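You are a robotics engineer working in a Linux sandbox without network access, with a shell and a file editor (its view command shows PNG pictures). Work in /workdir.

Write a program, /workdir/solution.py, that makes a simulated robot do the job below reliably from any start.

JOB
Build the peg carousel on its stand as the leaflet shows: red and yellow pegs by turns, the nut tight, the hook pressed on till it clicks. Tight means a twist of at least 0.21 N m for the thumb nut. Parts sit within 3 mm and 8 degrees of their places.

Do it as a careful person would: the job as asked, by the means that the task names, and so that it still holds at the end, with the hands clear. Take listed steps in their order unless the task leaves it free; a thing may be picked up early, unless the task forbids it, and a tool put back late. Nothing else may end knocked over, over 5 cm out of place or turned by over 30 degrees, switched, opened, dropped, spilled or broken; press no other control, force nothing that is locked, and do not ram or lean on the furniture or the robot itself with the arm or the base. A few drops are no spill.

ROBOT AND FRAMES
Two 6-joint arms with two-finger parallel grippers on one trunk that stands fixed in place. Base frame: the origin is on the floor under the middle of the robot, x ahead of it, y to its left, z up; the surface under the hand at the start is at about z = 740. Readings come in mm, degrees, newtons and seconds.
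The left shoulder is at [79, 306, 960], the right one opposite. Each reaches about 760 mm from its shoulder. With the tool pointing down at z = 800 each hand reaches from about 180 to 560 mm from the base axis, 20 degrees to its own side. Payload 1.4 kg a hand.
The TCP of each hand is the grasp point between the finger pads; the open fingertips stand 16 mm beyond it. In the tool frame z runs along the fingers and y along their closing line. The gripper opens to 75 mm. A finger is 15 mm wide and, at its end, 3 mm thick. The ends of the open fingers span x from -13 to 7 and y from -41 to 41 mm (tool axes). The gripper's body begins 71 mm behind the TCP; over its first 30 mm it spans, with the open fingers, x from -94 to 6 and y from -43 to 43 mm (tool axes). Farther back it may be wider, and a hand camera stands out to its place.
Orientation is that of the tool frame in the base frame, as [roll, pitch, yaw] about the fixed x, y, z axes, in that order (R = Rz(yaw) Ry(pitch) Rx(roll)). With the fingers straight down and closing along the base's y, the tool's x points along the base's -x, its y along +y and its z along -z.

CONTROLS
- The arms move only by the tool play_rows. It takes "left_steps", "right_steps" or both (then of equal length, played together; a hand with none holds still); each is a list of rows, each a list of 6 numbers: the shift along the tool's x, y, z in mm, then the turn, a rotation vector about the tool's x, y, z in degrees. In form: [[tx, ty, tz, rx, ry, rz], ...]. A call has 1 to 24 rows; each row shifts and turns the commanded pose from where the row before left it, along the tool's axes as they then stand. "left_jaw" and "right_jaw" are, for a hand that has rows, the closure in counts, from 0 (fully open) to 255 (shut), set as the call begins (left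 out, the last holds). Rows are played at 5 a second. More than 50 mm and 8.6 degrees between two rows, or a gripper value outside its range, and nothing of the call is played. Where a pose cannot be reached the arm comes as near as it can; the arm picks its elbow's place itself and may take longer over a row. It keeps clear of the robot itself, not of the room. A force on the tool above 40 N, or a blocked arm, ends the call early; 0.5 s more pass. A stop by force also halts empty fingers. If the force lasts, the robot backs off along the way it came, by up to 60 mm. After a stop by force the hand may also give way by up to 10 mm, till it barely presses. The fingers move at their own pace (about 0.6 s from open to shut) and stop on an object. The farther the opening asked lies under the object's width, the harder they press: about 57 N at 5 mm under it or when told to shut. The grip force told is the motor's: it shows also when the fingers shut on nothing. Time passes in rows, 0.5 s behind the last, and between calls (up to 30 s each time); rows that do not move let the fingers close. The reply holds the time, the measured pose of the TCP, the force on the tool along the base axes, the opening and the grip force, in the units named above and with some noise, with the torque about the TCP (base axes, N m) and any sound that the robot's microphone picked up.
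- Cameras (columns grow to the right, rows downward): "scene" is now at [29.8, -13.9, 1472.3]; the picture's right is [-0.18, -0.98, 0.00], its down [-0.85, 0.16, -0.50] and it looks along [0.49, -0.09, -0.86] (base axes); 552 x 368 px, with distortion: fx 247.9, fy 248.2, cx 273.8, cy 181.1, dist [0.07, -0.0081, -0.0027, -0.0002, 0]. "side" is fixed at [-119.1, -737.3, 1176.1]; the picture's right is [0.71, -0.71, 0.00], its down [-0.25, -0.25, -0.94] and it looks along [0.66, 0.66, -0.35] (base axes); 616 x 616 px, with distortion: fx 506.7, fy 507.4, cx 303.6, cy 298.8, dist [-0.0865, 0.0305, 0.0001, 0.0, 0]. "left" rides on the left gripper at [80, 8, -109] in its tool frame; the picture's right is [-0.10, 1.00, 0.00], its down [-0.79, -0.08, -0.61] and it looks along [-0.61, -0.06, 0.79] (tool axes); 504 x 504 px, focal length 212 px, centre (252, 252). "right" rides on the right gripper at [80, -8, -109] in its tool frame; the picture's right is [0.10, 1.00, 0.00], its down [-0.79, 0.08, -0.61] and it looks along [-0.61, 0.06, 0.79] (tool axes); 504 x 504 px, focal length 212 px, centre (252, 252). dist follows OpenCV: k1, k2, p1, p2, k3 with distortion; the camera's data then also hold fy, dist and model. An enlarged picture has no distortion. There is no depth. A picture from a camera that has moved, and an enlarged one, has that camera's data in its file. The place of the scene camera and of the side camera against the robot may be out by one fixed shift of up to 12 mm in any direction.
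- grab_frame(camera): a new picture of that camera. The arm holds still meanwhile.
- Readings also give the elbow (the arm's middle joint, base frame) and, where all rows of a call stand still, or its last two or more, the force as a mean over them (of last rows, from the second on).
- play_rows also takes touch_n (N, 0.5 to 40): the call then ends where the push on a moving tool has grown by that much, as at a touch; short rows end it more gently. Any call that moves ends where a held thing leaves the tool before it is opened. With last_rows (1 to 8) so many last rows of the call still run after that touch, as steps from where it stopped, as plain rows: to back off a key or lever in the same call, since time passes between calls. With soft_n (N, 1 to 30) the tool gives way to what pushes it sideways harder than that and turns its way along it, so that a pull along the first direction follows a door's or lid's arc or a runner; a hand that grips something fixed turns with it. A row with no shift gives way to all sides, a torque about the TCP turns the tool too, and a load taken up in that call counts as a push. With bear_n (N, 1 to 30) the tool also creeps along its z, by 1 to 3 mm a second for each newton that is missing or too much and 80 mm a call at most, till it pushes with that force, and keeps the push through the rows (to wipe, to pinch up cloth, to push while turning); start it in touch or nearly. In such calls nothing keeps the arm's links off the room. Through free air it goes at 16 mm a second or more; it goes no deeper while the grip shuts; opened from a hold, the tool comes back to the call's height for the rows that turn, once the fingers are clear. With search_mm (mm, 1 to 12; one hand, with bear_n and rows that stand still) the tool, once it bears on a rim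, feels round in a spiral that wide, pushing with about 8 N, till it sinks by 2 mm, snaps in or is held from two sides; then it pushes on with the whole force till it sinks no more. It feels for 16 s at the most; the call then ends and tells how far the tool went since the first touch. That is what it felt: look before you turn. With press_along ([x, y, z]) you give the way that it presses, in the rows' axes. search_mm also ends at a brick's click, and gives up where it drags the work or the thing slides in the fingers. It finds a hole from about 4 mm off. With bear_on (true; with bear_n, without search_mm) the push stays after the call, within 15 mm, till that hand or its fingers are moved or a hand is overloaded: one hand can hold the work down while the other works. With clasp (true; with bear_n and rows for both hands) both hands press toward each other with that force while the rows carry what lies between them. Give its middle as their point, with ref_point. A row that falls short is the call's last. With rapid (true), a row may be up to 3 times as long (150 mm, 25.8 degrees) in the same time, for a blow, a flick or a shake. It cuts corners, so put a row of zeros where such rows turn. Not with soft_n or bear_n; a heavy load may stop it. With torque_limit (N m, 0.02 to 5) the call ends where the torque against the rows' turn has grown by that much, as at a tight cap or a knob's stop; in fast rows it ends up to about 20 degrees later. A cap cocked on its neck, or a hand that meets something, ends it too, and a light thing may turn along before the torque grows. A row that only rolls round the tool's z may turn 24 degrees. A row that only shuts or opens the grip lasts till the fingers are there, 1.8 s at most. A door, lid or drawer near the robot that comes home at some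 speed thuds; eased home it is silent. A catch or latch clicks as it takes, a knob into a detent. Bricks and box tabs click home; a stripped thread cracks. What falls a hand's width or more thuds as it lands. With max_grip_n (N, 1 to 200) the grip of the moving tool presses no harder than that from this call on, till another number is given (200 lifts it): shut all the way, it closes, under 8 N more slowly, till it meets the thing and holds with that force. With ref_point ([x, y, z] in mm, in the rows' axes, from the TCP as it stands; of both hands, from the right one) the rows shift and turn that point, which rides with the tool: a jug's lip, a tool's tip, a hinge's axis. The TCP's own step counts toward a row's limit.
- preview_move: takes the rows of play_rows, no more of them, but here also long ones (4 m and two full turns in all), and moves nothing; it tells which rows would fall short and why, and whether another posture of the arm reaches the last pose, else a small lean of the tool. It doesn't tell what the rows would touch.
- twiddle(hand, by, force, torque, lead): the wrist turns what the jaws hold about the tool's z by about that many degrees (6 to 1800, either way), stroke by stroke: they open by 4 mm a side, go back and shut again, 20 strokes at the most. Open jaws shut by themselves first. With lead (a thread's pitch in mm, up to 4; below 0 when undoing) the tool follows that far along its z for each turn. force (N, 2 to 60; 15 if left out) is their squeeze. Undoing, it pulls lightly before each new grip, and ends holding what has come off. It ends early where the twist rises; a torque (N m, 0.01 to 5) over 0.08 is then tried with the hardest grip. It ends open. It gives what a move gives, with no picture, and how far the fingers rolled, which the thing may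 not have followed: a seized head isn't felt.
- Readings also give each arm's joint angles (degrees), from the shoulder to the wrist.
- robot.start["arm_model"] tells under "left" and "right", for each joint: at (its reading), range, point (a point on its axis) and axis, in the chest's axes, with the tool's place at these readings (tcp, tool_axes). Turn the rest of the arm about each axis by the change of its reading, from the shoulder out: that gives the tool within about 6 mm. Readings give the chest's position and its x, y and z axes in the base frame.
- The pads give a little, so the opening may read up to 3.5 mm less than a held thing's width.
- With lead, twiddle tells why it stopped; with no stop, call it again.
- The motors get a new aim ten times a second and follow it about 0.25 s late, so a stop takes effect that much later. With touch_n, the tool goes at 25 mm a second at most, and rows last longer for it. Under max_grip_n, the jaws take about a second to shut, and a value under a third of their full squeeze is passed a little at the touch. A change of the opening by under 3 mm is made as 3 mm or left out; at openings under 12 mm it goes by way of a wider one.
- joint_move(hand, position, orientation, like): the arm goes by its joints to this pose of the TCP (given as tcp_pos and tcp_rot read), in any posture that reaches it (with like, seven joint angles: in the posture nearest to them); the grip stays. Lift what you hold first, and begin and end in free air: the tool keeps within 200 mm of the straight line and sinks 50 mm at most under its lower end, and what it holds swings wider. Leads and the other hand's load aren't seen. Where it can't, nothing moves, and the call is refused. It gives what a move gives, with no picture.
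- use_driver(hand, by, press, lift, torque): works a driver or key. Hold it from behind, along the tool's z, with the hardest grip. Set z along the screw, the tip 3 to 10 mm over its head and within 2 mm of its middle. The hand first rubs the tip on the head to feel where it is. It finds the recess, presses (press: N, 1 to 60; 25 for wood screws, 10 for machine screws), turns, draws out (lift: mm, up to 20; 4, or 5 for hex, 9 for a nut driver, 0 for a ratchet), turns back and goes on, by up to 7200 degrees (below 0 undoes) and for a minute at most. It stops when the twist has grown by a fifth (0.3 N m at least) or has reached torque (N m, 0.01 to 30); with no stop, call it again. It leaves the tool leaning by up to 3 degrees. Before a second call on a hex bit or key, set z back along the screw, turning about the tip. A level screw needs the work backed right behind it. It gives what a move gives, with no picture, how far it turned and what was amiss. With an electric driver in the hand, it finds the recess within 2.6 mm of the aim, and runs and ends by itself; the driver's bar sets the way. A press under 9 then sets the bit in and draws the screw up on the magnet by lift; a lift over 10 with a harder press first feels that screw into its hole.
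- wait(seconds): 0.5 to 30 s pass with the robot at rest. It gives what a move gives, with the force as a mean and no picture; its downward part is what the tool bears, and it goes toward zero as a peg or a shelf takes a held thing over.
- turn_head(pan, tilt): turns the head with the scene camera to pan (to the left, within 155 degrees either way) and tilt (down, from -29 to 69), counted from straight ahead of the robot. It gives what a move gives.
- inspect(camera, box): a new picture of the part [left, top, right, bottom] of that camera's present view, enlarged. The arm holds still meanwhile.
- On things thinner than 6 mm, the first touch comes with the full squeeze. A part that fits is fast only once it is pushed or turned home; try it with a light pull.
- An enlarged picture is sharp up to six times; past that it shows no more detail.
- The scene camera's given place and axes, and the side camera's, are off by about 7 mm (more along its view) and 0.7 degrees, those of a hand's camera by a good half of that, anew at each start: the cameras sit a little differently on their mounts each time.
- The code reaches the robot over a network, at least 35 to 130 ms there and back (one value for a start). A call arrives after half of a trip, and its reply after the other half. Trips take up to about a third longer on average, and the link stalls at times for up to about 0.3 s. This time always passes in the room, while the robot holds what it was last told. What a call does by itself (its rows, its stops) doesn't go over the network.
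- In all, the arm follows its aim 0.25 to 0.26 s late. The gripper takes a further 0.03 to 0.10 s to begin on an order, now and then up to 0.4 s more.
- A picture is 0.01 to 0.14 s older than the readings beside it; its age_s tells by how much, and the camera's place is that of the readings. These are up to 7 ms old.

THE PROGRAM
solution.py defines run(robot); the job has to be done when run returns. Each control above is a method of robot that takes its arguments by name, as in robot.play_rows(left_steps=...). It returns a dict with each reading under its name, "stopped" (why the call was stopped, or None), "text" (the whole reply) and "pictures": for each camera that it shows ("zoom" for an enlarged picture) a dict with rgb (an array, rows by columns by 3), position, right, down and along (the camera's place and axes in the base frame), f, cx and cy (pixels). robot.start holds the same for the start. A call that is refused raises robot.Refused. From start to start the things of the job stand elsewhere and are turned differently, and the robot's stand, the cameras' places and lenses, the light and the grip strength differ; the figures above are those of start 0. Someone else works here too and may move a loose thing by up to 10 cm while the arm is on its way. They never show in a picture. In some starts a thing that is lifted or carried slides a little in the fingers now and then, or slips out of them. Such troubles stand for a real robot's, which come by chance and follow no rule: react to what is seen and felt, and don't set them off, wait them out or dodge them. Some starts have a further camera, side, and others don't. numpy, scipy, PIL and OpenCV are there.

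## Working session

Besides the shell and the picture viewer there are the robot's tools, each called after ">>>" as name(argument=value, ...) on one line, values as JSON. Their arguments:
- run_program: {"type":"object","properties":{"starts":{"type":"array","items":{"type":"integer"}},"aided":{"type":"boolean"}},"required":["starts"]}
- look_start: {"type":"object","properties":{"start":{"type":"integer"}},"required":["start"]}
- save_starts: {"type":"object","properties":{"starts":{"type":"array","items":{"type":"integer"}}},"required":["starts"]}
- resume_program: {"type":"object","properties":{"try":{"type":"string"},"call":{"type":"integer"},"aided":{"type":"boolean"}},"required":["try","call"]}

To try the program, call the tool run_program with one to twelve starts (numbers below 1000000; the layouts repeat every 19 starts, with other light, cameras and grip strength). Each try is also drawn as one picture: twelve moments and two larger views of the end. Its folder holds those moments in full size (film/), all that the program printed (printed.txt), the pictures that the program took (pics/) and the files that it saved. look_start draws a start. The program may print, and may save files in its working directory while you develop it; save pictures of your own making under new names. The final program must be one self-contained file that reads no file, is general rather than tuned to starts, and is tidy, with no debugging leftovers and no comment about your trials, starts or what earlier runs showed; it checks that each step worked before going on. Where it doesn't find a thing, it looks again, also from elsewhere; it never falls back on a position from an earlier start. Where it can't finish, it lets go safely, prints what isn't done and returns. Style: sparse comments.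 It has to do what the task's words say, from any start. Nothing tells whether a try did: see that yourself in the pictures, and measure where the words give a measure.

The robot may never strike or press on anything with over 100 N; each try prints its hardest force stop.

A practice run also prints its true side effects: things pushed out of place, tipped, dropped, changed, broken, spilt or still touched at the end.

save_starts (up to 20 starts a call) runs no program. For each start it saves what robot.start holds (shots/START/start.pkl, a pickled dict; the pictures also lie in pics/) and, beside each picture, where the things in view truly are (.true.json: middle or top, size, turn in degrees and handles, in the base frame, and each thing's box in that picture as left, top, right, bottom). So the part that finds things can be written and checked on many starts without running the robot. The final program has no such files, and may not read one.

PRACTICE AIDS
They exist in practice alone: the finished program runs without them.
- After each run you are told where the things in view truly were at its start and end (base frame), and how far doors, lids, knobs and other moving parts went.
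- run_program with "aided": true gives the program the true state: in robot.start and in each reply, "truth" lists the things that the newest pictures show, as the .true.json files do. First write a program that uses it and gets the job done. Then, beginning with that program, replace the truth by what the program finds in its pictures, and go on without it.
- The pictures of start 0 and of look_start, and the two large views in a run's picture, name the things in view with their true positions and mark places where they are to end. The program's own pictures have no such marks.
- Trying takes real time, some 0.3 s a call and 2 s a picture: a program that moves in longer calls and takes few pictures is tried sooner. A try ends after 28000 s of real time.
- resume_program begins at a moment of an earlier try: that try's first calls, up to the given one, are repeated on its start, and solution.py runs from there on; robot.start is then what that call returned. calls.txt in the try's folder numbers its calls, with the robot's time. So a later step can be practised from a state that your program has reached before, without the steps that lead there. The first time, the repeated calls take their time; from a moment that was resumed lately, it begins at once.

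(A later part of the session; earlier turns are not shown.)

>>> run_program(starts=[52,56,46,45,43,38,41,44,48,50,51,55])

```text
start 52: the program ran to its end; ended at 4186 s after 2045 calls; force stops 0; side effects: none; picture: runs/031_start52/film.png
truly, at the start (base frame, mm): carousel arm middle [425.0, 216.0, 763.0], turned -90.0 degrees; carousel arm middle [499.0, 263.0, 760.0], turned 111.0 degrees; carousel arm middle [566.0, 76.0, 755.0], turned -21.0 degrees; carousel arm middle [563.0, 216.0, 763.0], turned -90.0 degrees; carousel arm middle [609.0, 216.0, 763.0], turned -90.0 degrees; carousel arm middle [711.0, 178.0, 759.0], turned -109.0 degrees; hub cover middle [675.0, -337.0, 757.0], turned 167.0 degrees; red hanging peg middle [504.0, -163.0, 781.0], turned 48.0 degrees; red hanging peg middle [535.0, -319.0, 781.0], turned -147.0 degrees; red hanging peg middle [505.0, -370.0, 787.0], turned -90.0 degrees; yellow hanging peg middle [460.0, -256.0, 781.0], turned 106.0 degrees; yellow hanging peg middle [376.0, -322.0, 758.0], turned -180.0 degrees; yellow hanging peg middle [464.0, -359.0, 781.0], turned -103.0 degrees; thumb nut middle [643.0, -216.0, 754.0], turned -58.0 degrees; swivel hook middle [628.0, -156.0, 756.0], turned -153.0 degrees
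truly, at the end (base frame, mm): carousel arm middle [628.0, -10.0, 811.0], turned 31.0 degrees; carousel arm middle [418.0, -57.0, 755.0], turned 67.0 degrees; carousel arm middle [415.0, 94.0, 755.0], turned -70.0 degrees; carousel arm middle [467.0, 292.0, 755.0], turned -21.0 degrees; carousel arm middle [546.0, 150.0, 755.0], turned -8.0 degrees; carousel arm middle [713.0, 177.0, 758.0], turned -106.0 degrees; hub cover middle [675.0, -337.0, 757.0], turned 167.0 degrees; red hanging peg middle [504.0, -163.0, 781.0], turned 48.0 degrees; red hanging peg middle [535.0, -319.0, 781.0], turned -147.0 degrees; red hanging peg middle [505.0, -370.0, 787.0], turned -90.0 degrees; yellow hanging peg middle [460.0, -256.0, 781.0], turned 106.0 degrees; yellow hanging peg middle [373.0, -319.0, 757.0], turned -180.0 degrees; yellow hanging peg middle [464.0, -359.0, 781.0], turned -103.0 degrees; thumb nut middle [643.0, -216.0, 754.0], turned -58.0 degrees; swivel hook middle [628.0, -156.0, 757.0], turned -153.0 degrees; grey work board middle [540.0, -50.0, 775.0], turned -90.0 degrees
UNDONE ['5 x arm not in place', '3 x red not in place', '3 x yellow not in place', '1 x cover not in place', '1 x nut not in place', '1 x hook not in place']

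start 56: the program ran to its end; ended at 1792 s after 1081 calls; force stops 0; side effects: none; picture: runs/031_start56/film.png
truly, at the start (base frame, mm): carousel arm middle [375.0, 216.0, 763.0], turned -90.0 degrees; carousel arm middle [421.0, 216.0, 763.0], turned -90.0 degrees; carousel arm middle [486.0, 269.0, 762.0], turned -112.0 degrees; carousel arm middle [695.0, 293.0, 751.0], turned 94.0 degrees; carousel arm middle [579.0, 171.0, 758.0], turned -177.0 degrees; carousel arm middle [538.0, 101.0, 755.0], turned 3.0 degrees; hub cover middle [585.0, -350.0, 757.0], turned -90.0 degrees; red hanging peg middle [455.0, -270.0, 787.0], turned -90.0 degrees; red hanging peg middle [434.0, -324.0, 781.0], turned 178.0 degrees; red hanging peg middle [440.0, -438.0, 781.0], turned 99.0 degrees; yellow hanging peg middle [397.0, -216.0, 781.0], turned 135.0 degrees; yellow hanging peg middle [385.0, -320.0, 787.0], turned -90.0 degrees; yellow hanging peg middle [359.0, -396.0, 781.0], turned -109.0 degrees; thumb nut middle [600.0, -250.0, 754.0], turned -90.0 degrees; swivel hook middle [530.0, -250.0, 789.0], turned -90.0 degrees; carousel hub middle [510.0, -50.0, 828.0], turned -90.0 degrees
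truly, at the end (base frame, mm): carousel arm middle [509.0, -128.0, 811.0], turned -90.0 degrees; carousel arm middle [510.0, 29.0, 811.0], turned 91.0 degrees; carousel arm middle [579.0, -12.0, 811.0], turned 29.0 degrees; carousel arm middle [442.0, -10.0, 811.0], turned 150.0 degrees; carousel arm middle [441.0, -88.0, 811.0], turned -151.0 degrees; carousel arm middle [577.0, -91.0, 811.0], turned -31.0 degrees; hub cover middle [509.0, -50.0, 830.0], turned -97.0 degrees; red hanging peg middle [509.0, -173.0, 800.0], turned 90.0 degrees; red hanging peg middle [618.0, 9.0, 800.0], turned 28.0 degrees; red hanging peg middle [403.0, 13.0, 800.0], turned 150.0 degrees; yellow hanging peg middle [402.0, -110.0, 800.0], turned 29.0 degrees; yellow hanging peg middle [616.0, -114.0, 800.0], turned -30.0 degrees; yellow hanging peg middle [509.0, 74.0, 800.0], turned -90.0 degrees; thumb nut middle [510.0, -50.0, 843.0], turned -114.0 degrees; swivel hook middle [510.0, -50.0, 891.0], turned -131.0 degrees
UNDONE []

start 46: the program ran to its end; ended at 1930 s after 1131 calls; force stops 0; side effects: none; picture: runs/031_start46/film.png
truly, at the start (base frame, mm): carousel arm middle [535.0, 1.0, 755.0], turned -123.0 degrees; carousel arm middle [444.0, 144.0, 763.0], turned -10.0 degrees; carousel arm middle [406.0, 71.0, 755.0], turned -7.0 degrees; carousel arm middle [433.0, 277.0, 753.0], turned 29.0 degrees; carousel arm middle [559.0, 166.0, 763.0], turned -90.0 degrees; carousel arm middle [639.0, 31.0, 755.0], turned -87.0 degrees; hub cover middle [685.0, -369.0, 753.0], turned 87.0 degrees; red hanging peg middle [422.0, -306.0, 781.0], turned 58.0 degrees; red hanging peg middle [468.0, -366.0, 786.0], turned 90.0 degrees;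 red hanging peg middle [423.0, -478.0, 781.0], turned 128.0 degrees; yellow hanging peg middle [381.0, -275.0, 781.0], turned 73.0 degrees; yellow hanging peg middle [385.0, -370.0, 787.0], turned -90.0 degrees; yellow hanging peg middle [385.0, -420.0, 787.0], turned -90.0 degrees; thumb nut middle [548.0, -275.0, 754.0], turned -100.0 degrees; swivel hook middle [510.0, -328.0, 756.0], turned 16.0 degrees; carousel hub middle [510.0, -100.0, 828.0], turned -90.0 degrees
truly, at the end (base frame, mm): carousel arm middle [522.0, 43.0, 763.0], turned 39.0 degrees; carousel arm middle [361.0, -38.0, 754.0], turned 163.0 degrees; carousel arm middle [535.0, -33.0, 779.0], turned -19.0 degrees; carousel arm middle [470.0, -77.0, 801.0], turned -83.0 degrees; carousel arm middle [447.0, 70.0, 759.0], turned 101.0 degrees; carousel arm middle [401.0, 12.0, 764.0], turned 102.0 degrees; hub cover middle [461.0, -3.0, 798.0], turned 122.0 degrees; red hanging peg middle [435.0, -310.0, 781.0], turned 60.0 degrees; red hanging peg middle [487.0, -390.0, 757.0], turned -177.0 degrees; red hanging peg middle [489.0, -508.0, 748.0], turned 95.0 degrees; yellow hanging peg middle [393.0, -280.0, 781.0], turned 75.0 degrees; yellow hanging peg middle [399.0, -375.0, 787.0], turned -89.0 degrees; yellow hanging peg middle [400.0, -425.0, 787.0], turned -89.0 degrees; thumb nut middle [378.0, 54.0, 754.0], turned 142.0 degrees; swivel hook middle [524.0, -330.0, 757.0], turned 16.0 degrees
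UNDONE ['6 x arm not in place', '3 x red not in place', '3 x yellow not in place', '1 x cover not in place', '1 x nut not in place', '1 x hook not in place']

start 45: the program ran to its end; ended at 1668 s after 1014 calls; force stops 0; side effects: none; picture: runs/031_start45/film.png
truly, at the start (base frame, mm): carousel arm middle [375.0, 316.0, 763.0], turned -90.0 degrees; carousel arm middle [421.0, 316.0, 763.0], turned -90.0 degrees; carousel arm middle [649.0, 410.0, 752.0], turned -1.0 degrees; carousel arm middle [578.0, 183.0, 755.0], turned 79.0 degrees; carousel arm middle [530.0, 332.0, 760.0], turned -3.0 degrees; carousel arm middle [412.0, 160.0, 755.0], turned 166.0 degrees; hub cover middle [638.0, -228.0, 757.0], turned 93.0 degrees; red hanging peg middle [513.0, -78.0, 781.0], turned -9.0 degrees; red hanging peg middle [527.0, -246.0, 781.0], turned 131.0 degrees; red hanging peg middle [455.0, -270.0, 787.0], turned -90.0 degrees; yellow hanging peg middle [415.0, -128.0, 781.0], turned -179.0 degrees; yellow hanging peg middle [385.0, -220.0, 787.0], turned -90.0 degrees; yellow hanging peg middle [385.0, -270.0, 787.0], turned -90.0 degrees; thumb nut middle [600.0, -150.0, 754.0], turned -90.0 degrees; swivel hook middle [584.0, -91.0, 756.0], turned 31.0 degrees
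truly, at the end (base frame, mm): carousel arm middle [511.0, 129.0, 811.0], turned 90.0 degrees; carousel arm middle [577.0, 9.0, 811.0], turned -32.0 degrees; carousel arm middle [507.0, -28.0, 811.0], turned -93.0 degrees; carousel arm middle [442.0, 90.0, 811.0], turned 150.0 degrees; carousel arm middle [441.0, 12.0, 811.0], turned -150.0 degrees; carousel arm middle [579.0, 88.0, 811.0], turned 28.0 degrees; hub cover middle [511.0, 50.0, 830.0], turned -73.0 degrees; red hanging peg middle [619.0, 109.0, 800.0], turned -152.0 degrees; red hanging peg middle [505.0, -73.0, 800.0], turned 88.0 degrees; red hanging peg middle [404.0, 113.0, 800.0], turned -30.0 degrees; yellow hanging peg middle [403.0, -11.0, 800.0], turned -150.0 degrees; yellow hanging peg middle [510.0, 174.0, 800.0], turned -90.0 degrees; yellow hanging peg middle [615.0, -15.0, 800.0], turned 148.0 degrees; thumb nut middle [510.0, 50.0, 843.0], turned -102.0 degrees; swivel hook middle [510.0, 50.0, 891.0], turned 70.0 degrees
UNDONE []

start 43: the program ran to its end; ended at 1514 s after 1002 calls; force stops 0; side effects: none; picture: runs/031_start43/film.png
truly, at the start (base frame, mm): carousel arm middle [325.0, 466.0, 763.0], turned -90.0 degrees; carousel arm middle [371.0, 466.0, 763.0], turned -90.0 degrees; carousel arm middle [512.0, 512.0, 762.0], turned -87.0 degrees; carousel arm middle [525.0, 357.0, 755.0], turned 1.0 degrees; carousel arm middle [356.0, 358.0, 755.0], turned 23.0 degrees; carousel arm middle [609.0, 548.0, 750.0], turned -100.0 degrees; hub cover middle [621.0, -96.0, 755.0], turned 118.0 degrees; red hanging peg middle [397.0, 50.0, 781.0], turned -35.0 degrees; red hanging peg middle [444.0, -56.0, 781.0], turned -56.0 degrees; red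 hanging peg middle [379.0, -138.0, 781.0], turned 116.0 degrees; yellow hanging peg middle [356.0, 54.0, 781.0], turned 149.0 degrees; yellow hanging peg middle [280.0, -63.0, 781.0], turned 1.0 degrees; yellow hanging peg middle [288.0, -134.0, 781.0], turned 13.0 degrees; thumb nut middle [513.0, 28.0, 754.0], turned 73.0 degrees; swivel hook middle [499.0, 76.0, 756.0], turned -20.0 degrees; carousel hub middle [460.0, 200.0, 828.0], turned -90.0 degrees
truly, at the end (base frame, mm): carousel arm middle [462.0, 278.0, 811.0], turned 89.0 degrees; carousel arm middle [459.0, 121.0, 811.0], turned -91.0 degrees; carousel arm middle [394.0, 241.0, 811.0], turned 148.0 degrees; carousel arm middle [530.0, 238.0, 811.0], turned 29.0 degrees; carousel arm middle [528.0, 159.0, 811.0], turned -31.0 degrees; carousel arm middle [392.0, 162.0, 811.0], turned -151.0 degrees; hub cover middle [461.0, 200.0, 830.0], turned 94.0 degrees; red hanging peg middle [355.0, 264.0, 800.0], turned -32.0 degrees; red hanging peg middle [458.0, 76.0, 800.0], turned -91.0 degrees; red hanging peg middle [569.0, 261.0, 800.0], turned 29.0 degrees; yellow hanging peg middle [462.0, 323.0, 800.0], turned -91.0 degrees; yellow hanging peg middle [566.0, 135.0, 800.0], turned -30.0 degrees; yellow hanging peg middle [353.0, 140.0, 800.0], turned 29.0 degrees; thumb nut middle [461.0, 200.0, 843.0], turned 112.0 degrees; swivel hook middle [461.0, 200.0, 891.0], turned -112.0 degrees
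UNDONE []

start 38: the program ran to its end; ended at 1952 s after 1315 calls; force stops 0; side effects: none; picture: runs/031_start38/film.png
truly, at the start (base frame, mm): carousel arm middle [470.0, 165.0, 755.0], turned 10.0 degrees; carousel arm middle [483.0, 28.0, 755.0], turned -144.0 degrees; carousel arm middle [469.0, 257.0, 755.0], turned -5.0 degrees; carousel arm middle [563.0, 166.0, 763.0], turned -90.0 degrees; carousel arm middle [645.0, 45.0, 755.0], turned 10.0 degrees; carousel arm middle [703.0, 194.0, 759.0], turned 171.0 degrees; hub cover middle [656.0, -406.0, 757.0], turned 117.0 degrees; red hanging peg middle [484.0, -290.0, 786.0], turned 47.0 degrees; red hanging peg middle [505.0, -370.0, 787.0], turned -90.0 degrees; red hanging peg middle [538.0, -471.0, 781.0], turned 113.0 degrees; yellow hanging peg middle [435.0, -320.0, 787.0], turned -90.0 degrees; yellow hanging peg middle [415.0, -414.0, 786.0], turned -43.0 degrees; yellow hanging peg middle [433.0, -481.0, 781.0], turned -95.0 degrees; thumb nut middle [618.0, -190.0, 754.0], turned 139.0 degrees; swivel hook middle [580.0, -300.0, 789.0], turned -90.0 degrees
truly, at the end (base frame, mm): carousel arm middle [561.0, -21.0, 811.0], turned 90.0 degrees; carousel arm middle [628.0, -61.0, 811.0], turned 31.0 degrees; carousel arm middle [559.0, -179.0, 811.0], turned -90.0 degrees; carousel arm middle [492.0, -139.0, 811.0], turned -150.0 degrees; carousel arm middle [627.0, -141.0, 811.0], turned -31.0 degrees; carousel arm middle [492.0, -61.0, 811.0], turned 151.0 degrees; hub cover middle [560.0, -100.0, 830.0], turned 99.0 degrees; red hanging peg middle [559.0, -223.0, 800.0], turned 90.0 degrees; red hanging peg middle [666.0, -37.0, 800.0], turned -150.0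 degrees; red hanging peg middle [453.0, -39.0, 800.0], turned 150.0 degrees; yellow hanging peg middle [666.0, -164.0, 800.0], turned -31.0 degrees; yellow hanging peg middle [560.0, 24.0, 800.0], turned -90.0 degrees; yellow hanging peg middle [453.0, -162.0, 800.0], turned 30.0 degrees; thumb nut middle [560.0, -100.0, 843.0], turned 60.0 degrees; swivel hook middle [560.0, -100.0, 891.0], turned -151.0 degrees
UNDONE []

start 41: the program ran to its end; ended at 1568 s after 1045 calls; force stops 0; side effects: none; picture: runs/031_start41/film.png
truly, at the start (base frame, mm): carousel arm middle [376.0, 141.0, 755.0], turned -179.0 degrees; carousel arm middle [539.0, 372.0, 755.0], turned 1.0 degrees; carousel arm middle [467.0, 266.0, 763.0], turned -90.0 degrees; carousel arm middle [674.0, 322.0, 750.0], turned 112.0 degrees; carousel arm middle [381.0, 278.0, 763.0], turned 151.0 degrees; carousel arm middle [597.0, 145.0, 755.0], turned -137.0 degrees; hub cover middle [648.0, -304.0, 757.0], turned -160.0 degrees; red hanging peg middle [436.0, -168.0, 781.0], turned -150.0 degrees; red hanging peg middle [499.0, -279.0, 781.0], turned 83.0 degrees; red hanging peg middle [502.0, -360.0, 781.0], turned 97.0 degrees; yellow hanging peg middle [368.0, -191.0, 787.0], turned 101.0 degrees; yellow hanging peg middle [385.0, -270.0, 787.0], turned -90.0 degrees; yellow hanging peg middle [387.0, -367.0, 781.0], turned 171.0 degrees; thumb nut middle [552.0, -213.0, 754.0], turned 174.0 degrees; swivel hook middle [519.0, -135.0, 756.0], turned -33.0 degrees; carousel hub middle [510.0, 0.0, 828.0], turned -90.0 degrees
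truly, at the end (base frame, mm): carousel arm middle [578.0, 39.0, 811.0], turned 31.0 degrees; carousel arm middle [508.0, -79.0, 811.0], turned -92.0 degrees; carousel arm middle [577.0, -41.0, 811.0], turned -31.0 degrees; carousel arm middle [442.0, -40.0, 811.0], turned -149.0 degrees; carousel arm middle [509.0, 79.0, 811.0], turned 91.0 degrees; carousel arm middle [442.0, 40.0, 811.0], turned 150.0 degrees; hub cover middle [510.0, -1.0, 830.0], turned 54.0 degrees; red hanging peg middle [616.0, 62.0, 800.0], turned -150.0 degrees; red hanging peg middle [507.0, -124.0, 800.0], turned 88.0 degrees; red hanging peg middle [403.0, 62.0, 800.0], turned 150.0 degrees; yellow hanging peg middle [404.0, -63.0, 800.0], turned -150.0 degrees; yellow hanging peg middle [615.0, -64.0, 800.0], turned -31.0 degrees; yellow hanging peg middle [509.0, 123.0, 800.0], turned 91.0 degrees; thumb nut middle [510.0, 0.0, 843.0], turned -168.0 degrees; swivel hook middle [510.0, 0.0, 891.0], turned 150.0 degrees
UNDONE []

start 44: the program ran to its end; ended at 1769 s after 1095 calls; force stops 0; side effects: none; picture: runs/031_start44/film.png
truly, at the start (base frame, mm): carousel arm middle [510.0, 420.0, 755.0], turned -171.0 degrees; carousel arm middle [504.0, 193.0, 755.0], turned -176.0 degrees; carousel arm middle [614.0, 175.0, 755.0], turned -87.0 degrees; carousel arm middle [413.0, 298.0, 763.0], turned 81.0 degrees; carousel arm middle [559.0, 316.0, 763.0], turned -90.0 degrees; carousel arm middle [671.0, 396.0, 753.0], turned 61.0 degrees; hub cover middle [616.0, -182.0, 757.0], turned 175.0 degrees; red hanging peg middle [475.0, -56.0, 781.0], turned -139.0 degrees; red hanging peg middle [455.0, -220.0, 787.0], turned -90.0 degrees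; red hanging peg middle [455.0, -270.0, 787.0], turned -90.0 degrees; yellow hanging peg middle [410.0, -87.0, 781.0], turned -51.0 degrees; yellow hanging peg middle [385.0, -220.0, 787.0], turned -90.0 degrees; yellow hanging peg middle [385.0, -270.0, 787.0], turned -90.0 degrees; thumb nut middle [593.0, -78.0, 754.0], turned -113.0 degrees; swivel hook middle [518.0, -175.0, 756.0], turned 34.0 degrees
truly, at the end (base frame, mm): carousel arm middle [577.0, 8.0, 811.0], turned -32.0 degrees; carousel arm middle [580.0, 87.0, 811.0], turned 28.0 degrees; carousel arm middle [443.0, 90.0, 811.0], turned 150.0 degrees; carousel arm middle [513.0, 129.0, 811.0], turned 88.0 degrees; carousel arm middle [508.0, -29.0, 811.0], turned -92.0 degrees; carousel arm middle [442.0, 11.0, 811.0], turned -150.0 degrees; hub cover middle [511.0, 50.0, 830.0], turned -97.0 degrees; red hanging peg middle [619.0, 108.0, 800.0], turned -152.0 degrees; red hanging peg middle [404.0, 113.0, 800.0], turned -30.0 degrees; red hanging peg middle [507.0, -73.0, 800.0], turned -91.0 degrees; yellow hanging peg middle [402.0, -11.0, 800.0], turned 30.0 degrees; yellow hanging peg middle [615.0, -15.0, 800.0], turned -33.0 degrees; yellow hanging peg middle [513.0, 173.0, 800.0], turned -92.0 degrees; thumb nut middle [510.0, 50.0, 843.0], turned -118.0 degrees; swivel hook middle [510.0, 50.0, 891.0], turned 88.0 degrees
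UNDONE []

start 48: the program ran to its end; ended at 1408 s after 923 calls; force stops 0; side effects: none; picture: runs/031_start48/film.png
truly, at the start (base frame, mm): carousel arm middle [378.0, 178.0, 761.0], turned -98.0 degrees; carousel arm middle [421.0, 216.0, 763.0], turned -90.0 degrees; carousel arm middle [503.0, 126.0, 755.0], turned 180.0 degrees; carousel arm middle [484.0, 267.0, 760.0], turned 94.0 degrees; carousel arm middle [688.0, 270.0, 752.0], turned 35.0 degrees; carousel arm middle [663.0, 187.0, 757.0], turned 177.0 degrees; hub cover middle [618.0, -338.0, 757.0], turned 34.0 degrees; red hanging peg middle [425.0, -188.0, 781.0], turned 102.0 degrees; red hanging peg middle [428.0, -333.0, 781.0], turned -155.0 degrees; red hanging peg middle [419.0, -383.0, 781.0], turned 30.0 degrees; yellow hanging peg middle [378.0, -206.0, 781.0], turned 169.0 degrees; yellow hanging peg middle [385.0, -308.0, 787.0], turned -87.0 degrees; yellow hanging peg middle [350.0, -395.0, 781.0], turned -128.0 degrees; thumb nut middle [582.0, -162.0, 754.0], turned 170.0 degrees; swivel hook middle [515.0, -168.0, 756.0], turned 67.0 degrees; carousel hub middle [510.0, -50.0, 828.0], turned -90.0 degrees
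truly, at the end (base frame, mm): carousel arm middle [510.0, -128.0, 811.0], turned -90.0 degrees; carousel arm middle [577.0, -91.0, 811.0], turned -31.0 degrees; carousel arm middle [578.0, -11.0, 811.0], turned 30.0 degrees; carousel arm middle [510.0, 29.0, 811.0], turned 90.0 degrees; carousel arm middle [441.0, -87.0, 811.0], turned -151.0 degrees; carousel arm middle [442.0, -10.0, 811.0], turned 150.0 degrees; hub cover middle [510.0, -50.0, 830.0], turned 65.0 degrees; red hanging peg middle [404.0, 12.0, 800.0], turned 150.0 degrees; red hanging peg middle [617.0, 11.0, 800.0], turned -151.0 degrees; red hanging peg middle [510.0, -174.0, 800.0], turned 91.0 degrees; yellow hanging peg middle [401.0, -108.0, 800.0], turned -151.0 degrees; yellow hanging peg middle [616.0, -114.0, 800.0], turned -31.0 degrees; yellow hanging peg middle [510.0, 74.0, 800.0], turned -89.0 degrees; thumb nut middle [510.0, -50.0, 843.0], turned 122.0 degrees; swivel hook middle [510.0, -50.0, 891.0], turned 89.0 degrees
UNDONE []

start 50: the program ran to its end; ended at 741 s after 412 calls; force stops 0; side effects: pc arm5 is still touched; picture: runs/031_start50/film.png
truly, at the start (base frame, mm): carousel arm middle [425.0, 266.0, 763.0], turned -90.0 degrees; carousel arm middle [471.0, 266.0, 763.0], turned -90.0 degrees; carousel arm middle [539.0, 160.0, 755.0], turned -70.0 degrees; carousel arm middle [657.0, 119.0, 755.0], turned 133.0 degrees; carousel arm middle [588.0, 361.0, 755.0], turned 19.0 degrees; carousel arm middle [720.0, 285.0, 752.0], turned 70.0 degrees; hub cover middle [793.0, -302.0, 748.0], turned 47.0 degrees; red hanging peg middle [503.0, -170.0, 781.0], turned 170.0 degrees; red hanging peg middle [460.0, -267.0, 781.0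], turned -90.0 degrees; red hanging peg middle [526.0, -363.0, 781.0], turned -175.0 degrees; yellow hanging peg middle [428.0, -155.0, 781.0], turned 104.0 degrees; yellow hanging peg middle [391.0, -277.0, 781.0], turned -111.0 degrees; yellow hanging peg middle [434.0, -368.0, 781.0], turned 99.0 degrees; thumb nut middle [595.0, -120.0, 754.0], turned -119.0 degrees; swivel hook middle [559.0, -197.0, 757.0], turned 159.0 degrees; carousel hub middle [560.0, 0.0, 828.0], turned -90.0 degrees
truly, at the end (base frame, mm): carousel arm middle [628.0, -40.0, 811.0], turned -30.0 degrees; carousel arm middle [560.0, 78.0, 811.0], turned 90.0 degrees; carousel arm middle [628.0, 39.0, 811.0], turned 30.0 degrees; carousel arm middle [492.0, 38.0, 811.0], turned 150.0 degrees; carousel arm middle [560.0, -79.0, 811.0], turned -90.0 degrees; carousel arm middle [504.0, -61.0, 907.0], turned 175.0 degrees; hub cover middle [793.0, -302.0, 748.0], turned 47.0 degrees; red hanging peg middle [503.0, -170.0, 781.0], turned 170.0 degrees; red hanging peg middle [460.0, -267.0, 781.0], turned -90.0 degrees; red hanging peg middle [526.0, -363.0, 781.0], turned -175.0 degrees; yellow hanging peg middle [428.0, -155.0, 781.0], turned 104.0 degrees; yellow hanging peg middle [391.0, -277.0, 781.0], turned -111.0 degrees; yellow hanging peg middle [434.0, -368.0, 781.0], turned 99.0 degrees; thumb nut middle [415.0, -37.0, 754.0], turned 121.0 degrees; swivel hook middle [560.0, -197.0, 757.0], turned 160.0 degrees; carousel hub middle [560.0, -1.0, 828.0], turned -90.0 degrees
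UNDONE ['1 x arm not in place', '3 x red not in place', '3 x yellow not in place', '1 x cover not in place', '1 x nut not in place', '1 x hook not in place']

start 51: the program ran to its end; ended at 1670 s after 1078 calls; force stops 0; side effects: none; picture: runs/031_start51/film.png
truly, at the start (base frame, mm): carousel arm middle [442.0, 217.0, 755.0], turned 88.0 degrees; carousel arm middle [380.0, 428.0, 755.0], turned 36.0 degrees; carousel arm middle [618.0, 362.0, 760.0], turned 6.0 degrees; carousel arm middle [515.0, 412.0, 760.0], turned 82.0 degrees; carousel arm middle [547.0, 250.0, 755.0], turned 35.0 degrees; carousel arm middle [643.0, 284.0, 755.0], turned -88.0 degrees; hub cover middle [621.0, -214.0, 757.0], turned -44.0 degrees; red hanging peg middle [455.0, -120.0, 787.0], turned -90.0 degrees; red hanging peg middle [479.0, -155.0, 781.0], turned 80.0 degrees; red hanging peg middle [467.0, -210.0, 757.0], turned -88.0 degrees; yellow hanging peg middle [366.0, -74.0, 781.0], turned -30.0 degrees; yellow hanging peg middle [333.0, -184.0, 781.0], turned 5.0 degrees; yellow hanging peg middle [429.0, -215.0, 781.0], turned -73.0 degrees; thumb nut middle [566.0, -4.0, 754.0], turned 94.0 degrees; swivel hook middle [504.0, -99.0, 756.0], turned -53.0 degrees; carousel hub middle [510.0, 100.0, 828.0], turned -90.0 degrees
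truly, at the end (base frame, mm): carousel arm middle [578.0, 138.0, 811.0], turned 30.0 degrees; carousel arm middle [509.0, 21.0, 811.0], turned -90.0 degrees; carousel arm middle [441.0, 61.0, 811.0], turned -150.0 degrees; carousel arm middle [511.0, 178.0, 811.0], turned 90.0 degrees; carousel arm middle [577.0, 60.0, 811.0], turned -30.0 degrees; carousel arm middle [442.0, 140.0, 811.0], turned 150.0 degrees; hub cover middle [510.0, 100.0, 830.0], turned -47.0 degrees; red hanging peg middle [509.0, -23.0, 800.0], turned -90.0 degrees; red hanging peg middle [403.0, 161.0, 800.0], turned 150.0 degrees; red hanging peg middle [617.0, 160.0, 800.0], turned -151.0 degrees; yellow hanging peg middle [512.0, 223.0, 800.0], turned -90.0 degrees; yellow hanging peg middle [403.0, 39.0, 800.0], turned 30.0 degrees; yellow hanging peg middle [616.0, 36.0, 800.0], turned -30.0 degrees; thumb nut middle [510.0, 100.0, 843.0], turned 54.0 degrees; swivel hook middle [510.0, 100.0, 891.0], turned -32.0 degrees
UNDONE []

start 55: the program ran to its end; ended at 3798 s after 2219 calls; force stops 0; side effects: none; picture: runs/031_start55/film.png
truly, at the start (base frame, mm): carousel arm middle [275.0, 516.0, 763.0], turned -90.0 degrees; carousel arm middle [366.0, 388.0, 755.0], turned 32.0 degrees; carousel arm middle [367.0, 516.0, 763.0], turned -90.0 degrees; carousel arm middle [524.0, 518.0, 754.0], turned -17.0 degrees; carousel arm middle [447.0, 622.0, 755.0], turned 11.0 degrees; carousel arm middle [483.0, 413.0, 755.0], turned 106.0 degrees; hub cover middle [673.0, 0.0, 748.0], turned 19.0 degrees; red hanging peg middle [331.0, 26.0, 757.0], turned -173.0 degrees; red hanging peg middle [410.0, -49.0, 781.0], turned -59.0 degrees; red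 hanging peg middle [355.0, -70.0, 787.0], turned -90.0 degrees; yellow hanging peg middle [260.0, 69.0, 781.0], turned 176.0 degrees; yellow hanging peg middle [242.0, -23.0, 781.0], turned -163.0 degrees; yellow hanging peg middle [266.0, -106.0, 786.0], turned -48.0 degrees; thumb nut middle [494.0, 108.0, 754.0], turned -59.0 degrees; swivel hook middle [428.0, 145.0, 756.0], turned 112.0 degrees; carousel hub middle [410.0, 250.0, 828.0], turned -90.0 degrees
truly, at the end (base frame, mm): carousel arm middle [341.0, 212.0, 811.0], turned -150.0 degrees; carousel arm middle [477.0, 209.0, 811.0], turned -31.0 degrees; carousel arm middle [412.0, 329.0, 811.0], turned 89.0 degrees; carousel arm middle [409.0, 171.0, 811.0], turned -91.0 degrees; carousel arm middle [343.0, 291.0, 811.0], turned 149.0 degrees; carousel arm middle [479.0, 288.0, 811.0], turned 29.0 degrees; hub cover middle [410.0, 249.0, 830.0], turned 76.0 degrees; red hanging peg middle [408.0, 126.0, 800.0], turned -90.0 degrees; red hanging peg middle [304.0, 314.0, 800.0], turned -31.0 degrees; red hanging peg middle [518.0, 309.0, 800.0], turned 29.0 degrees; yellow hanging peg middle [413.0, 373.0, 800.0], turned -91.0 degrees; yellow hanging peg middle [302.0, 190.0, 800.0], turned -151.0 degrees; yellow hanging peg middle [12.0, -208.0, 54.0], turned -131.0 degrees; thumb nut middle [410.0, 250.0, 843.0], turned 3.0 degrees; swivel hook middle [410.0, 250.0, 891.0], turned 148.0 degrees; carousel hub middle [410.0, 250.0, 828.0], turned -91.0 degrees
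UNDONE ['1 x yellow not in place']
```

```bash
cd /workdir; for s in 52 56 46 45 43 38 41 44 48 50 51 55; do echo "== $s: $(grep -c TROUBLE runs/031_start$s/out.txt) troubles"; grep -E "TROUBLE" runs/031_start$s/out.txt | cut -d' ' -f4- | cut -c1-70 | sort | uniq -c | sort -rn | head -6; done; tail -25 runs/031_start50/out.txt | cut -c1-180
```

```text
== 52: 0 troubles
== 56: 1 troubles
      1 the fingers do not get round a arm  
== 46: 37 troubles
     26 the stand is not seen  
      3 the right camera does not find the stand  
      2 the right hand is held back  
      1 the left hand stopped short: stopped in row 1 (left hand): the held th
      1 the left hand is held back  
      1 the fingers do not get round a arm  
== 45: 1 troubles
      1 the fingers do not get round a arm  
== 43: 0 troubles
== 38: 1 troubles
      1 the fingers missed a part  
== 41: 0 troubles
== 44: 0 troubles
== 48: 0 troubles
== 50: 37 troubles
     36 a pose is out of reach  
      1 a hand does not see what the other offers  
== 51: 0 troubles
== 55: 19 troubles
     18 no red is seen  
      1 a yellow is not where it was  
412 740s TROUBLE a pose is out of reach  
412 740s STATE 412 real 1417 
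412 740s plan arm held aside left take inf cpu 0.2 
412 740s TROUBLE a pose is out of reach  
412 740s Traceback (most recent call last):
  File "solution.py", line 3213, in run
    w.build()
    ~~~~~~~^^
  File "solution.py", line 3084, in build
    self.clear()
    ~~~~~~~~~~^^
  File "solution.py", line 3067, in clear
    if not self.lay(arm, leg.target if leg.action == 'stop' else arm.held.lay):
           ~~~~~~~~^^^^^^^^^^^^^^^^^^^^^^^^^^^^^^^^^^^^^^^^^^^^^^^^^^^^^^^^^^^
  File "solution.py", line 2968, in lay
    return self.put_down(arm, target)
           ~~~~~~~~~~~~~^^^^^^^^^^^^^
  File "solution.py", line 2671, in put_down
    self.travel(arm, arm.joints(shifted(planned, EZ * 30))[0])
    ~~~~~~~~~~~^^^^^^^^^^^^^^^^^^^^^^^^^^^^^^^^^^^^^^^^^^^^^^^
  File "solution.py", line 2376, in travel
    raise Trouble('a pose is out of reach')
<run_path>.Trouble: a pose is out of reach
 
412 740s UNDONE ['1 x arm not in place', '3 x red not in place', '3 x yellow not in place', '1 x cover not in place', '1 x nut not in place', '1 x hook not in place'] 
```

```bash
cd /workdir; grep -vE "shows|STATE" runs/031_start50/out.txt | awk '$1>=355' | cut -c1-170 | head -52
```

```text
355 628s anchor 0.76 [-0.21 -0.14  0.   -0.   -0.    0.01] ('0.80 1.0', array([-0.41,  0.45, -0.1 ])) ('0.73 1.0', array([ 0.15, -1.01,  0.71])) 
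355 628s held arm ['0.66', '0.49'] [ 2.57 -0.86  1.55 -0.12 -0.32  0.07] 0.78 1.0 0.53 1.0  [v109] [v110]
361 635s anchor 0.77 [-0.29  0.08 -0.   -0.   -0.    0.03] ('0.83 1.0', array([-0.14,  0.59,  0.04])) ('0.68 0.7', array([-0.76, -0.12, -0.75])) 
361 635s held arm ['0.76'] [-1.35 -0.2  -0.25 -0.81  0.33  0.37] 0.83 1.0 0.69 1.0  [v111] [v112]
361 635s enter ('arm', 150) left 0.8 q2 93 [ 0.84 -0.54] [ 0.04 -0.35 -0.8 ] [-2.23  0.48 -0.04] [-1.08  0.18  0.68  1.28  0.6   0.01] [-2.7  2.1  0.7] 
362 637s down [ 1.42 -0.74  1.37 -0.16 -0.28  0.09] [ 2.3 -2.6  1.5] 
366 641s anchor 0.75 [ 0.29  0.05  0.01 -0.   -0.    0.14] ('0.82 1.0', array([0.16, 0.07, 0.27])) ('0.68 1.0', array([ 1.3 , -0.32,  0.53])) 
366 641s sits ('arm', 150) 0.82 [-0.55 -0.35 -0.   -2.16  1.24  0.13]  [v113] [v114]
366 641s plan arm [159. 284.   4.]  left take 5.3 cpu 0.1 
366 641s travel right 29 -41.6 [-95. -10. 105.  80.   0.   0.] 
369 652s travel left 23 -24.3 [ -2.  52.  78.   9.  -3. -82.] 
370 658s in sight 0.75 
371 658s look left sup 0.92 0.92 n 143 tries 0 doubt 4 [ 0.68 -1.    0.04 -0.09 -0.06  0.02]  [v115]
372 658s examine arm mean 0.91 sup 0.73 0 [ 0.31  1.1  -1.06 -0.25 -0.2   0.07]  [v116]
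375 666s at 0.8 [-0.65 -0.73  0.34  0.05 -0.07 -0.09] [-6.7  0.2  1.6] 
376 666s refit arm [  0.75   0.16 209.  ] [ 0.34 -0.54 -0.13  0.26  0.16 -0.04]  [v117]
378 669s grip width 14.9 of 16.2 [ 0.19  0.28  3.38 -0.2  -0.13 -0.  ] 
379 670s lift [ 2.25 -0.03  2.61 -0.01 -0.53  0.  ] [ 1.1  0.1 -1.3] 
380 671s lift [-2.56  0.03 -6.31  0.01  0.86 -0.  ] [ 1.2 -0.1 -2. ] 
381 671s held arm ['0.71'] [-0.05  0.86  0.72  2.56 -0.72 -1.61] 0.71 1.0  [v118]
381 671s plan arm held  left pass 5.5 cpu 0.7 
381 671s travel left 44 -5.6 [-25.  35. 109. -15.  69.  94.] 
384 683s look left sup 0.73 0.73 n 518 tries 1 doubt 4 [ 0.32  2.32 -2.26  0.32  0.2  -0.33]  [v119]
385 683s held arm ['0.50', '0.51', '0.24'] [ 0.19  0.37  0.3   1.03 -0.04 -0.17] 0.50 1.0  [v120]
386 686s travel right 25 -72.0 [  3.  41.  93.  61. -73.   8.] 
389 692s look right sup 0.84 0.84 n 545 tries 0 doubt 4 [ 1.97 -0.86  0.96 -0.3  -0.39  0.21]  [v121]
390 692s offer 0.72 [-2.67 -0.63  0.53 -1.08  0.19  0.21]  [v122]
393 696s offer 0.72 [ 0.56 -0.56  0.25 -0.1  -0.41  0.07]  [v123]
396 699s grip width 20.8 of 21.6 [ 0.1   0.69 -0.45 -0.14 -0.12  0.06] 
398 703s travel left 47 -72.0 [ 95. -10. 105.  80.   0.   0.] 
401 714s held arm ['0.58', '0.51'] [ 0.38 -0.04 -0.18 -0.16 -0.01 -0.01] 0.58 1.0  [v124]
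401 714s plan arm held  right pass 2.7 cpu 0.6 
401 714s travel right 9 -80.0 [ 13.  37. 126. -59. -48.  95.] 
403 718s look right sup 0.88 0.88 n 810 tries 0 doubt 4 [-0.17 -0.51 -0.89 -0.27  0.14  0.27]  [v125]
404 718s held arm ['0.51', '0.51', '0.56'] [-5.52 -1.71 -5.54 -0.57  6.68 -0.9 ] 0.51 1.0  [v126]
405 721s travel left 37 -1.5 [ -34.   29.  131.  -58.    2. -101.] 
408 730s look left sup 0.82 0.82 n 689 tries 0 doubt 4 [-0.39  1.5  -3.18  0.34  0.27 -0.1 ]  [v127]
409 730s offer 0.23 [0. 0. 0. 0. 0. 0.]  [v128]
410 732s TROUBLE a hand does not see what the other offers  
410 732s plan arm held aside left take inf cpu 0.2 
410 732s travel left 36 -4.8 [ 95. -10. 105.  80.   0.   0.] 
412 740s TROUBLE a pose is out of reach  
412 740s plan arm held aside left take inf cpu 0.2 
412 740s TROUBLE a pose is out of reach  
412 740s plan arm held aside left take inf cpu 0.2 
412 740s TROUBLE a pose is out of reach  
412 740s plan arm held aside left take inf cpu 0.2 
412 740s TROUBLE a pose is out of reach  
412 740s plan arm held aside left take inf cpu 0.2 
412 740s TROUBLE a pose is out of reach  
412 740s plan arm held aside left take inf cpu 0.2 
412 740s TROUBLE a pose is out of reach  
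```

```bash
cd /workdir; grep -E "plan|TROUBLE|!!|slide" runs/031_start46/out.txt | cut -c1-190 | head -90 | tail -62
```

```text
379 690s plan arm held  left stop 2.0 cpu 0.4 
387 712s plan arm [-134.  117.    7.]  right fit 0.3 cpu 2.5 
402 751s plan arm held  right fit 0.1 cpu 0.0 
442 802s plan cover [ 175. -268.    5.]  right fit 1.0 cpu 0.6 
457 829s plan cover held  right fit 0.4 cpu 0.2 
478 856s plan nut [  38. -175.    5.]  right fit 1.8 cpu 0.4 
495 885s plan nut held  right fit 1.1 cpu 0.2 
521 918s TROUBLE a nut does not sit  
538 936s plan nut [ -1.  -1. 103.]  right fit 1.5 cpu 2.7 
556 969s plan nut held  right fit 1.5 cpu 0.2 
560 973s TROUBLE the right camera does not find the stand  
561 980s plan nut held aside right stop 4.0 cpu 2.2 
567 990s TROUBLE the right hand is held back  
567 990s plan nut held aside right stop 3.8 cpu 2.0 
573 1000s TROUBLE the right hand is held back  
573 1000s plan nut held aside right stop 3.7 cpu 2.2 
575 1005s TROUBLE the right camera does not find the stand  
575 1005s plan nut held aside right stop 3.9 cpu 1.9 
578 1012s TROUBLE a part could not be put down  
578 1012s plan nut held aside right stop 3.4 cpu 2.0 
580 1017s TROUBLE the right camera does not find the stand  
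580 1017s plan nut held aside right stop 3.3 cpu 1.9 
691 1352s plan arm [-106.   66.    7.]  left stop 3.5 cpu 0.8 
696 1390s replan 26.7 22.5 0.0 [ 0.  0. 30.] 
696 1390s plan arm [-117.   71.   30.]  left stop 3.0 cpu 4.6 
716 1426s plan arm held  left stop 3.9 cpu 1.0 
717 1430s !! play_rows stopped in row 1 (left hand): the held thing left the tool; the commanded pose is now the measured one [] 
720 1432s TROUBLE the left hand stopped short: stopped in row 1 (left hand): the held thing left the tool; the commanded pose is now the measured one  
735 1440s plan arm [-77. -10.  17.]  left take 5.7 cpu 1.2 
741 1484s TROUBLE the left hand is held back  
756 1494s plan arm [-90.  -9.  11.]  left take 6.3 cpu 0.9 
767 1559s replan 16.4 89.2 inf [0. 0. 0.] 
767 1559s plan arm [ 52. 126.  14.]  left take 5.5 cpu 1.0 
771 1584s replan 41.8 176.0 inf [0. 0. 0.] 
771 1584s plan arm [ 10. 146.   7.]  right fit 2.6 cpu 1.0 
791 1652s TROUBLE the fingers do not get round a arm  
806 1661s TROUBLE the stand is not seen  
819 1661s TROUBLE the stand is not seen  
832 1661s TROUBLE the stand is not seen  
845 1661s TROUBLE the stand is not seen  
858 1661s TROUBLE the stand is not seen  
871 1661s TROUBLE the stand is not seen  
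884 1661s TROUBLE the stand is not seen  
897 1661s TROUBLE the stand is not seen  
910 1661s TROUBLE the stand is not seen  
923 1661s TROUBLE the stand is not seen  
936 1661s TROUBLE the stand is not seen  
949 1661s TROUBLE the stand is not seen  
962 1661s TROUBLE the stand is not seen  
975 1661s TROUBLE the stand is not seen  
988 1661s TROUBLE the stand is not seen  
1001 1661s TROUBLE the stand is not seen  
1014 1661s TROUBLE the stand is not seen  
1027 1661s TROUBLE the stand is not seen  
1040 1661s TROUBLE the stand is not seen  
1053 1661s TROUBLE the stand is not seen  
1066 1661s TROUBLE the stand is not seen  
1079 1661s TROUBLE the stand is not seen  
1092 1661s TROUBLE the stand is not seen  
1105 1661s TROUBLE the stand is not seen  
1118 1661s TROUBLE the stand is not seen  
1131 1661s TROUBLE the stand is not seen  
```

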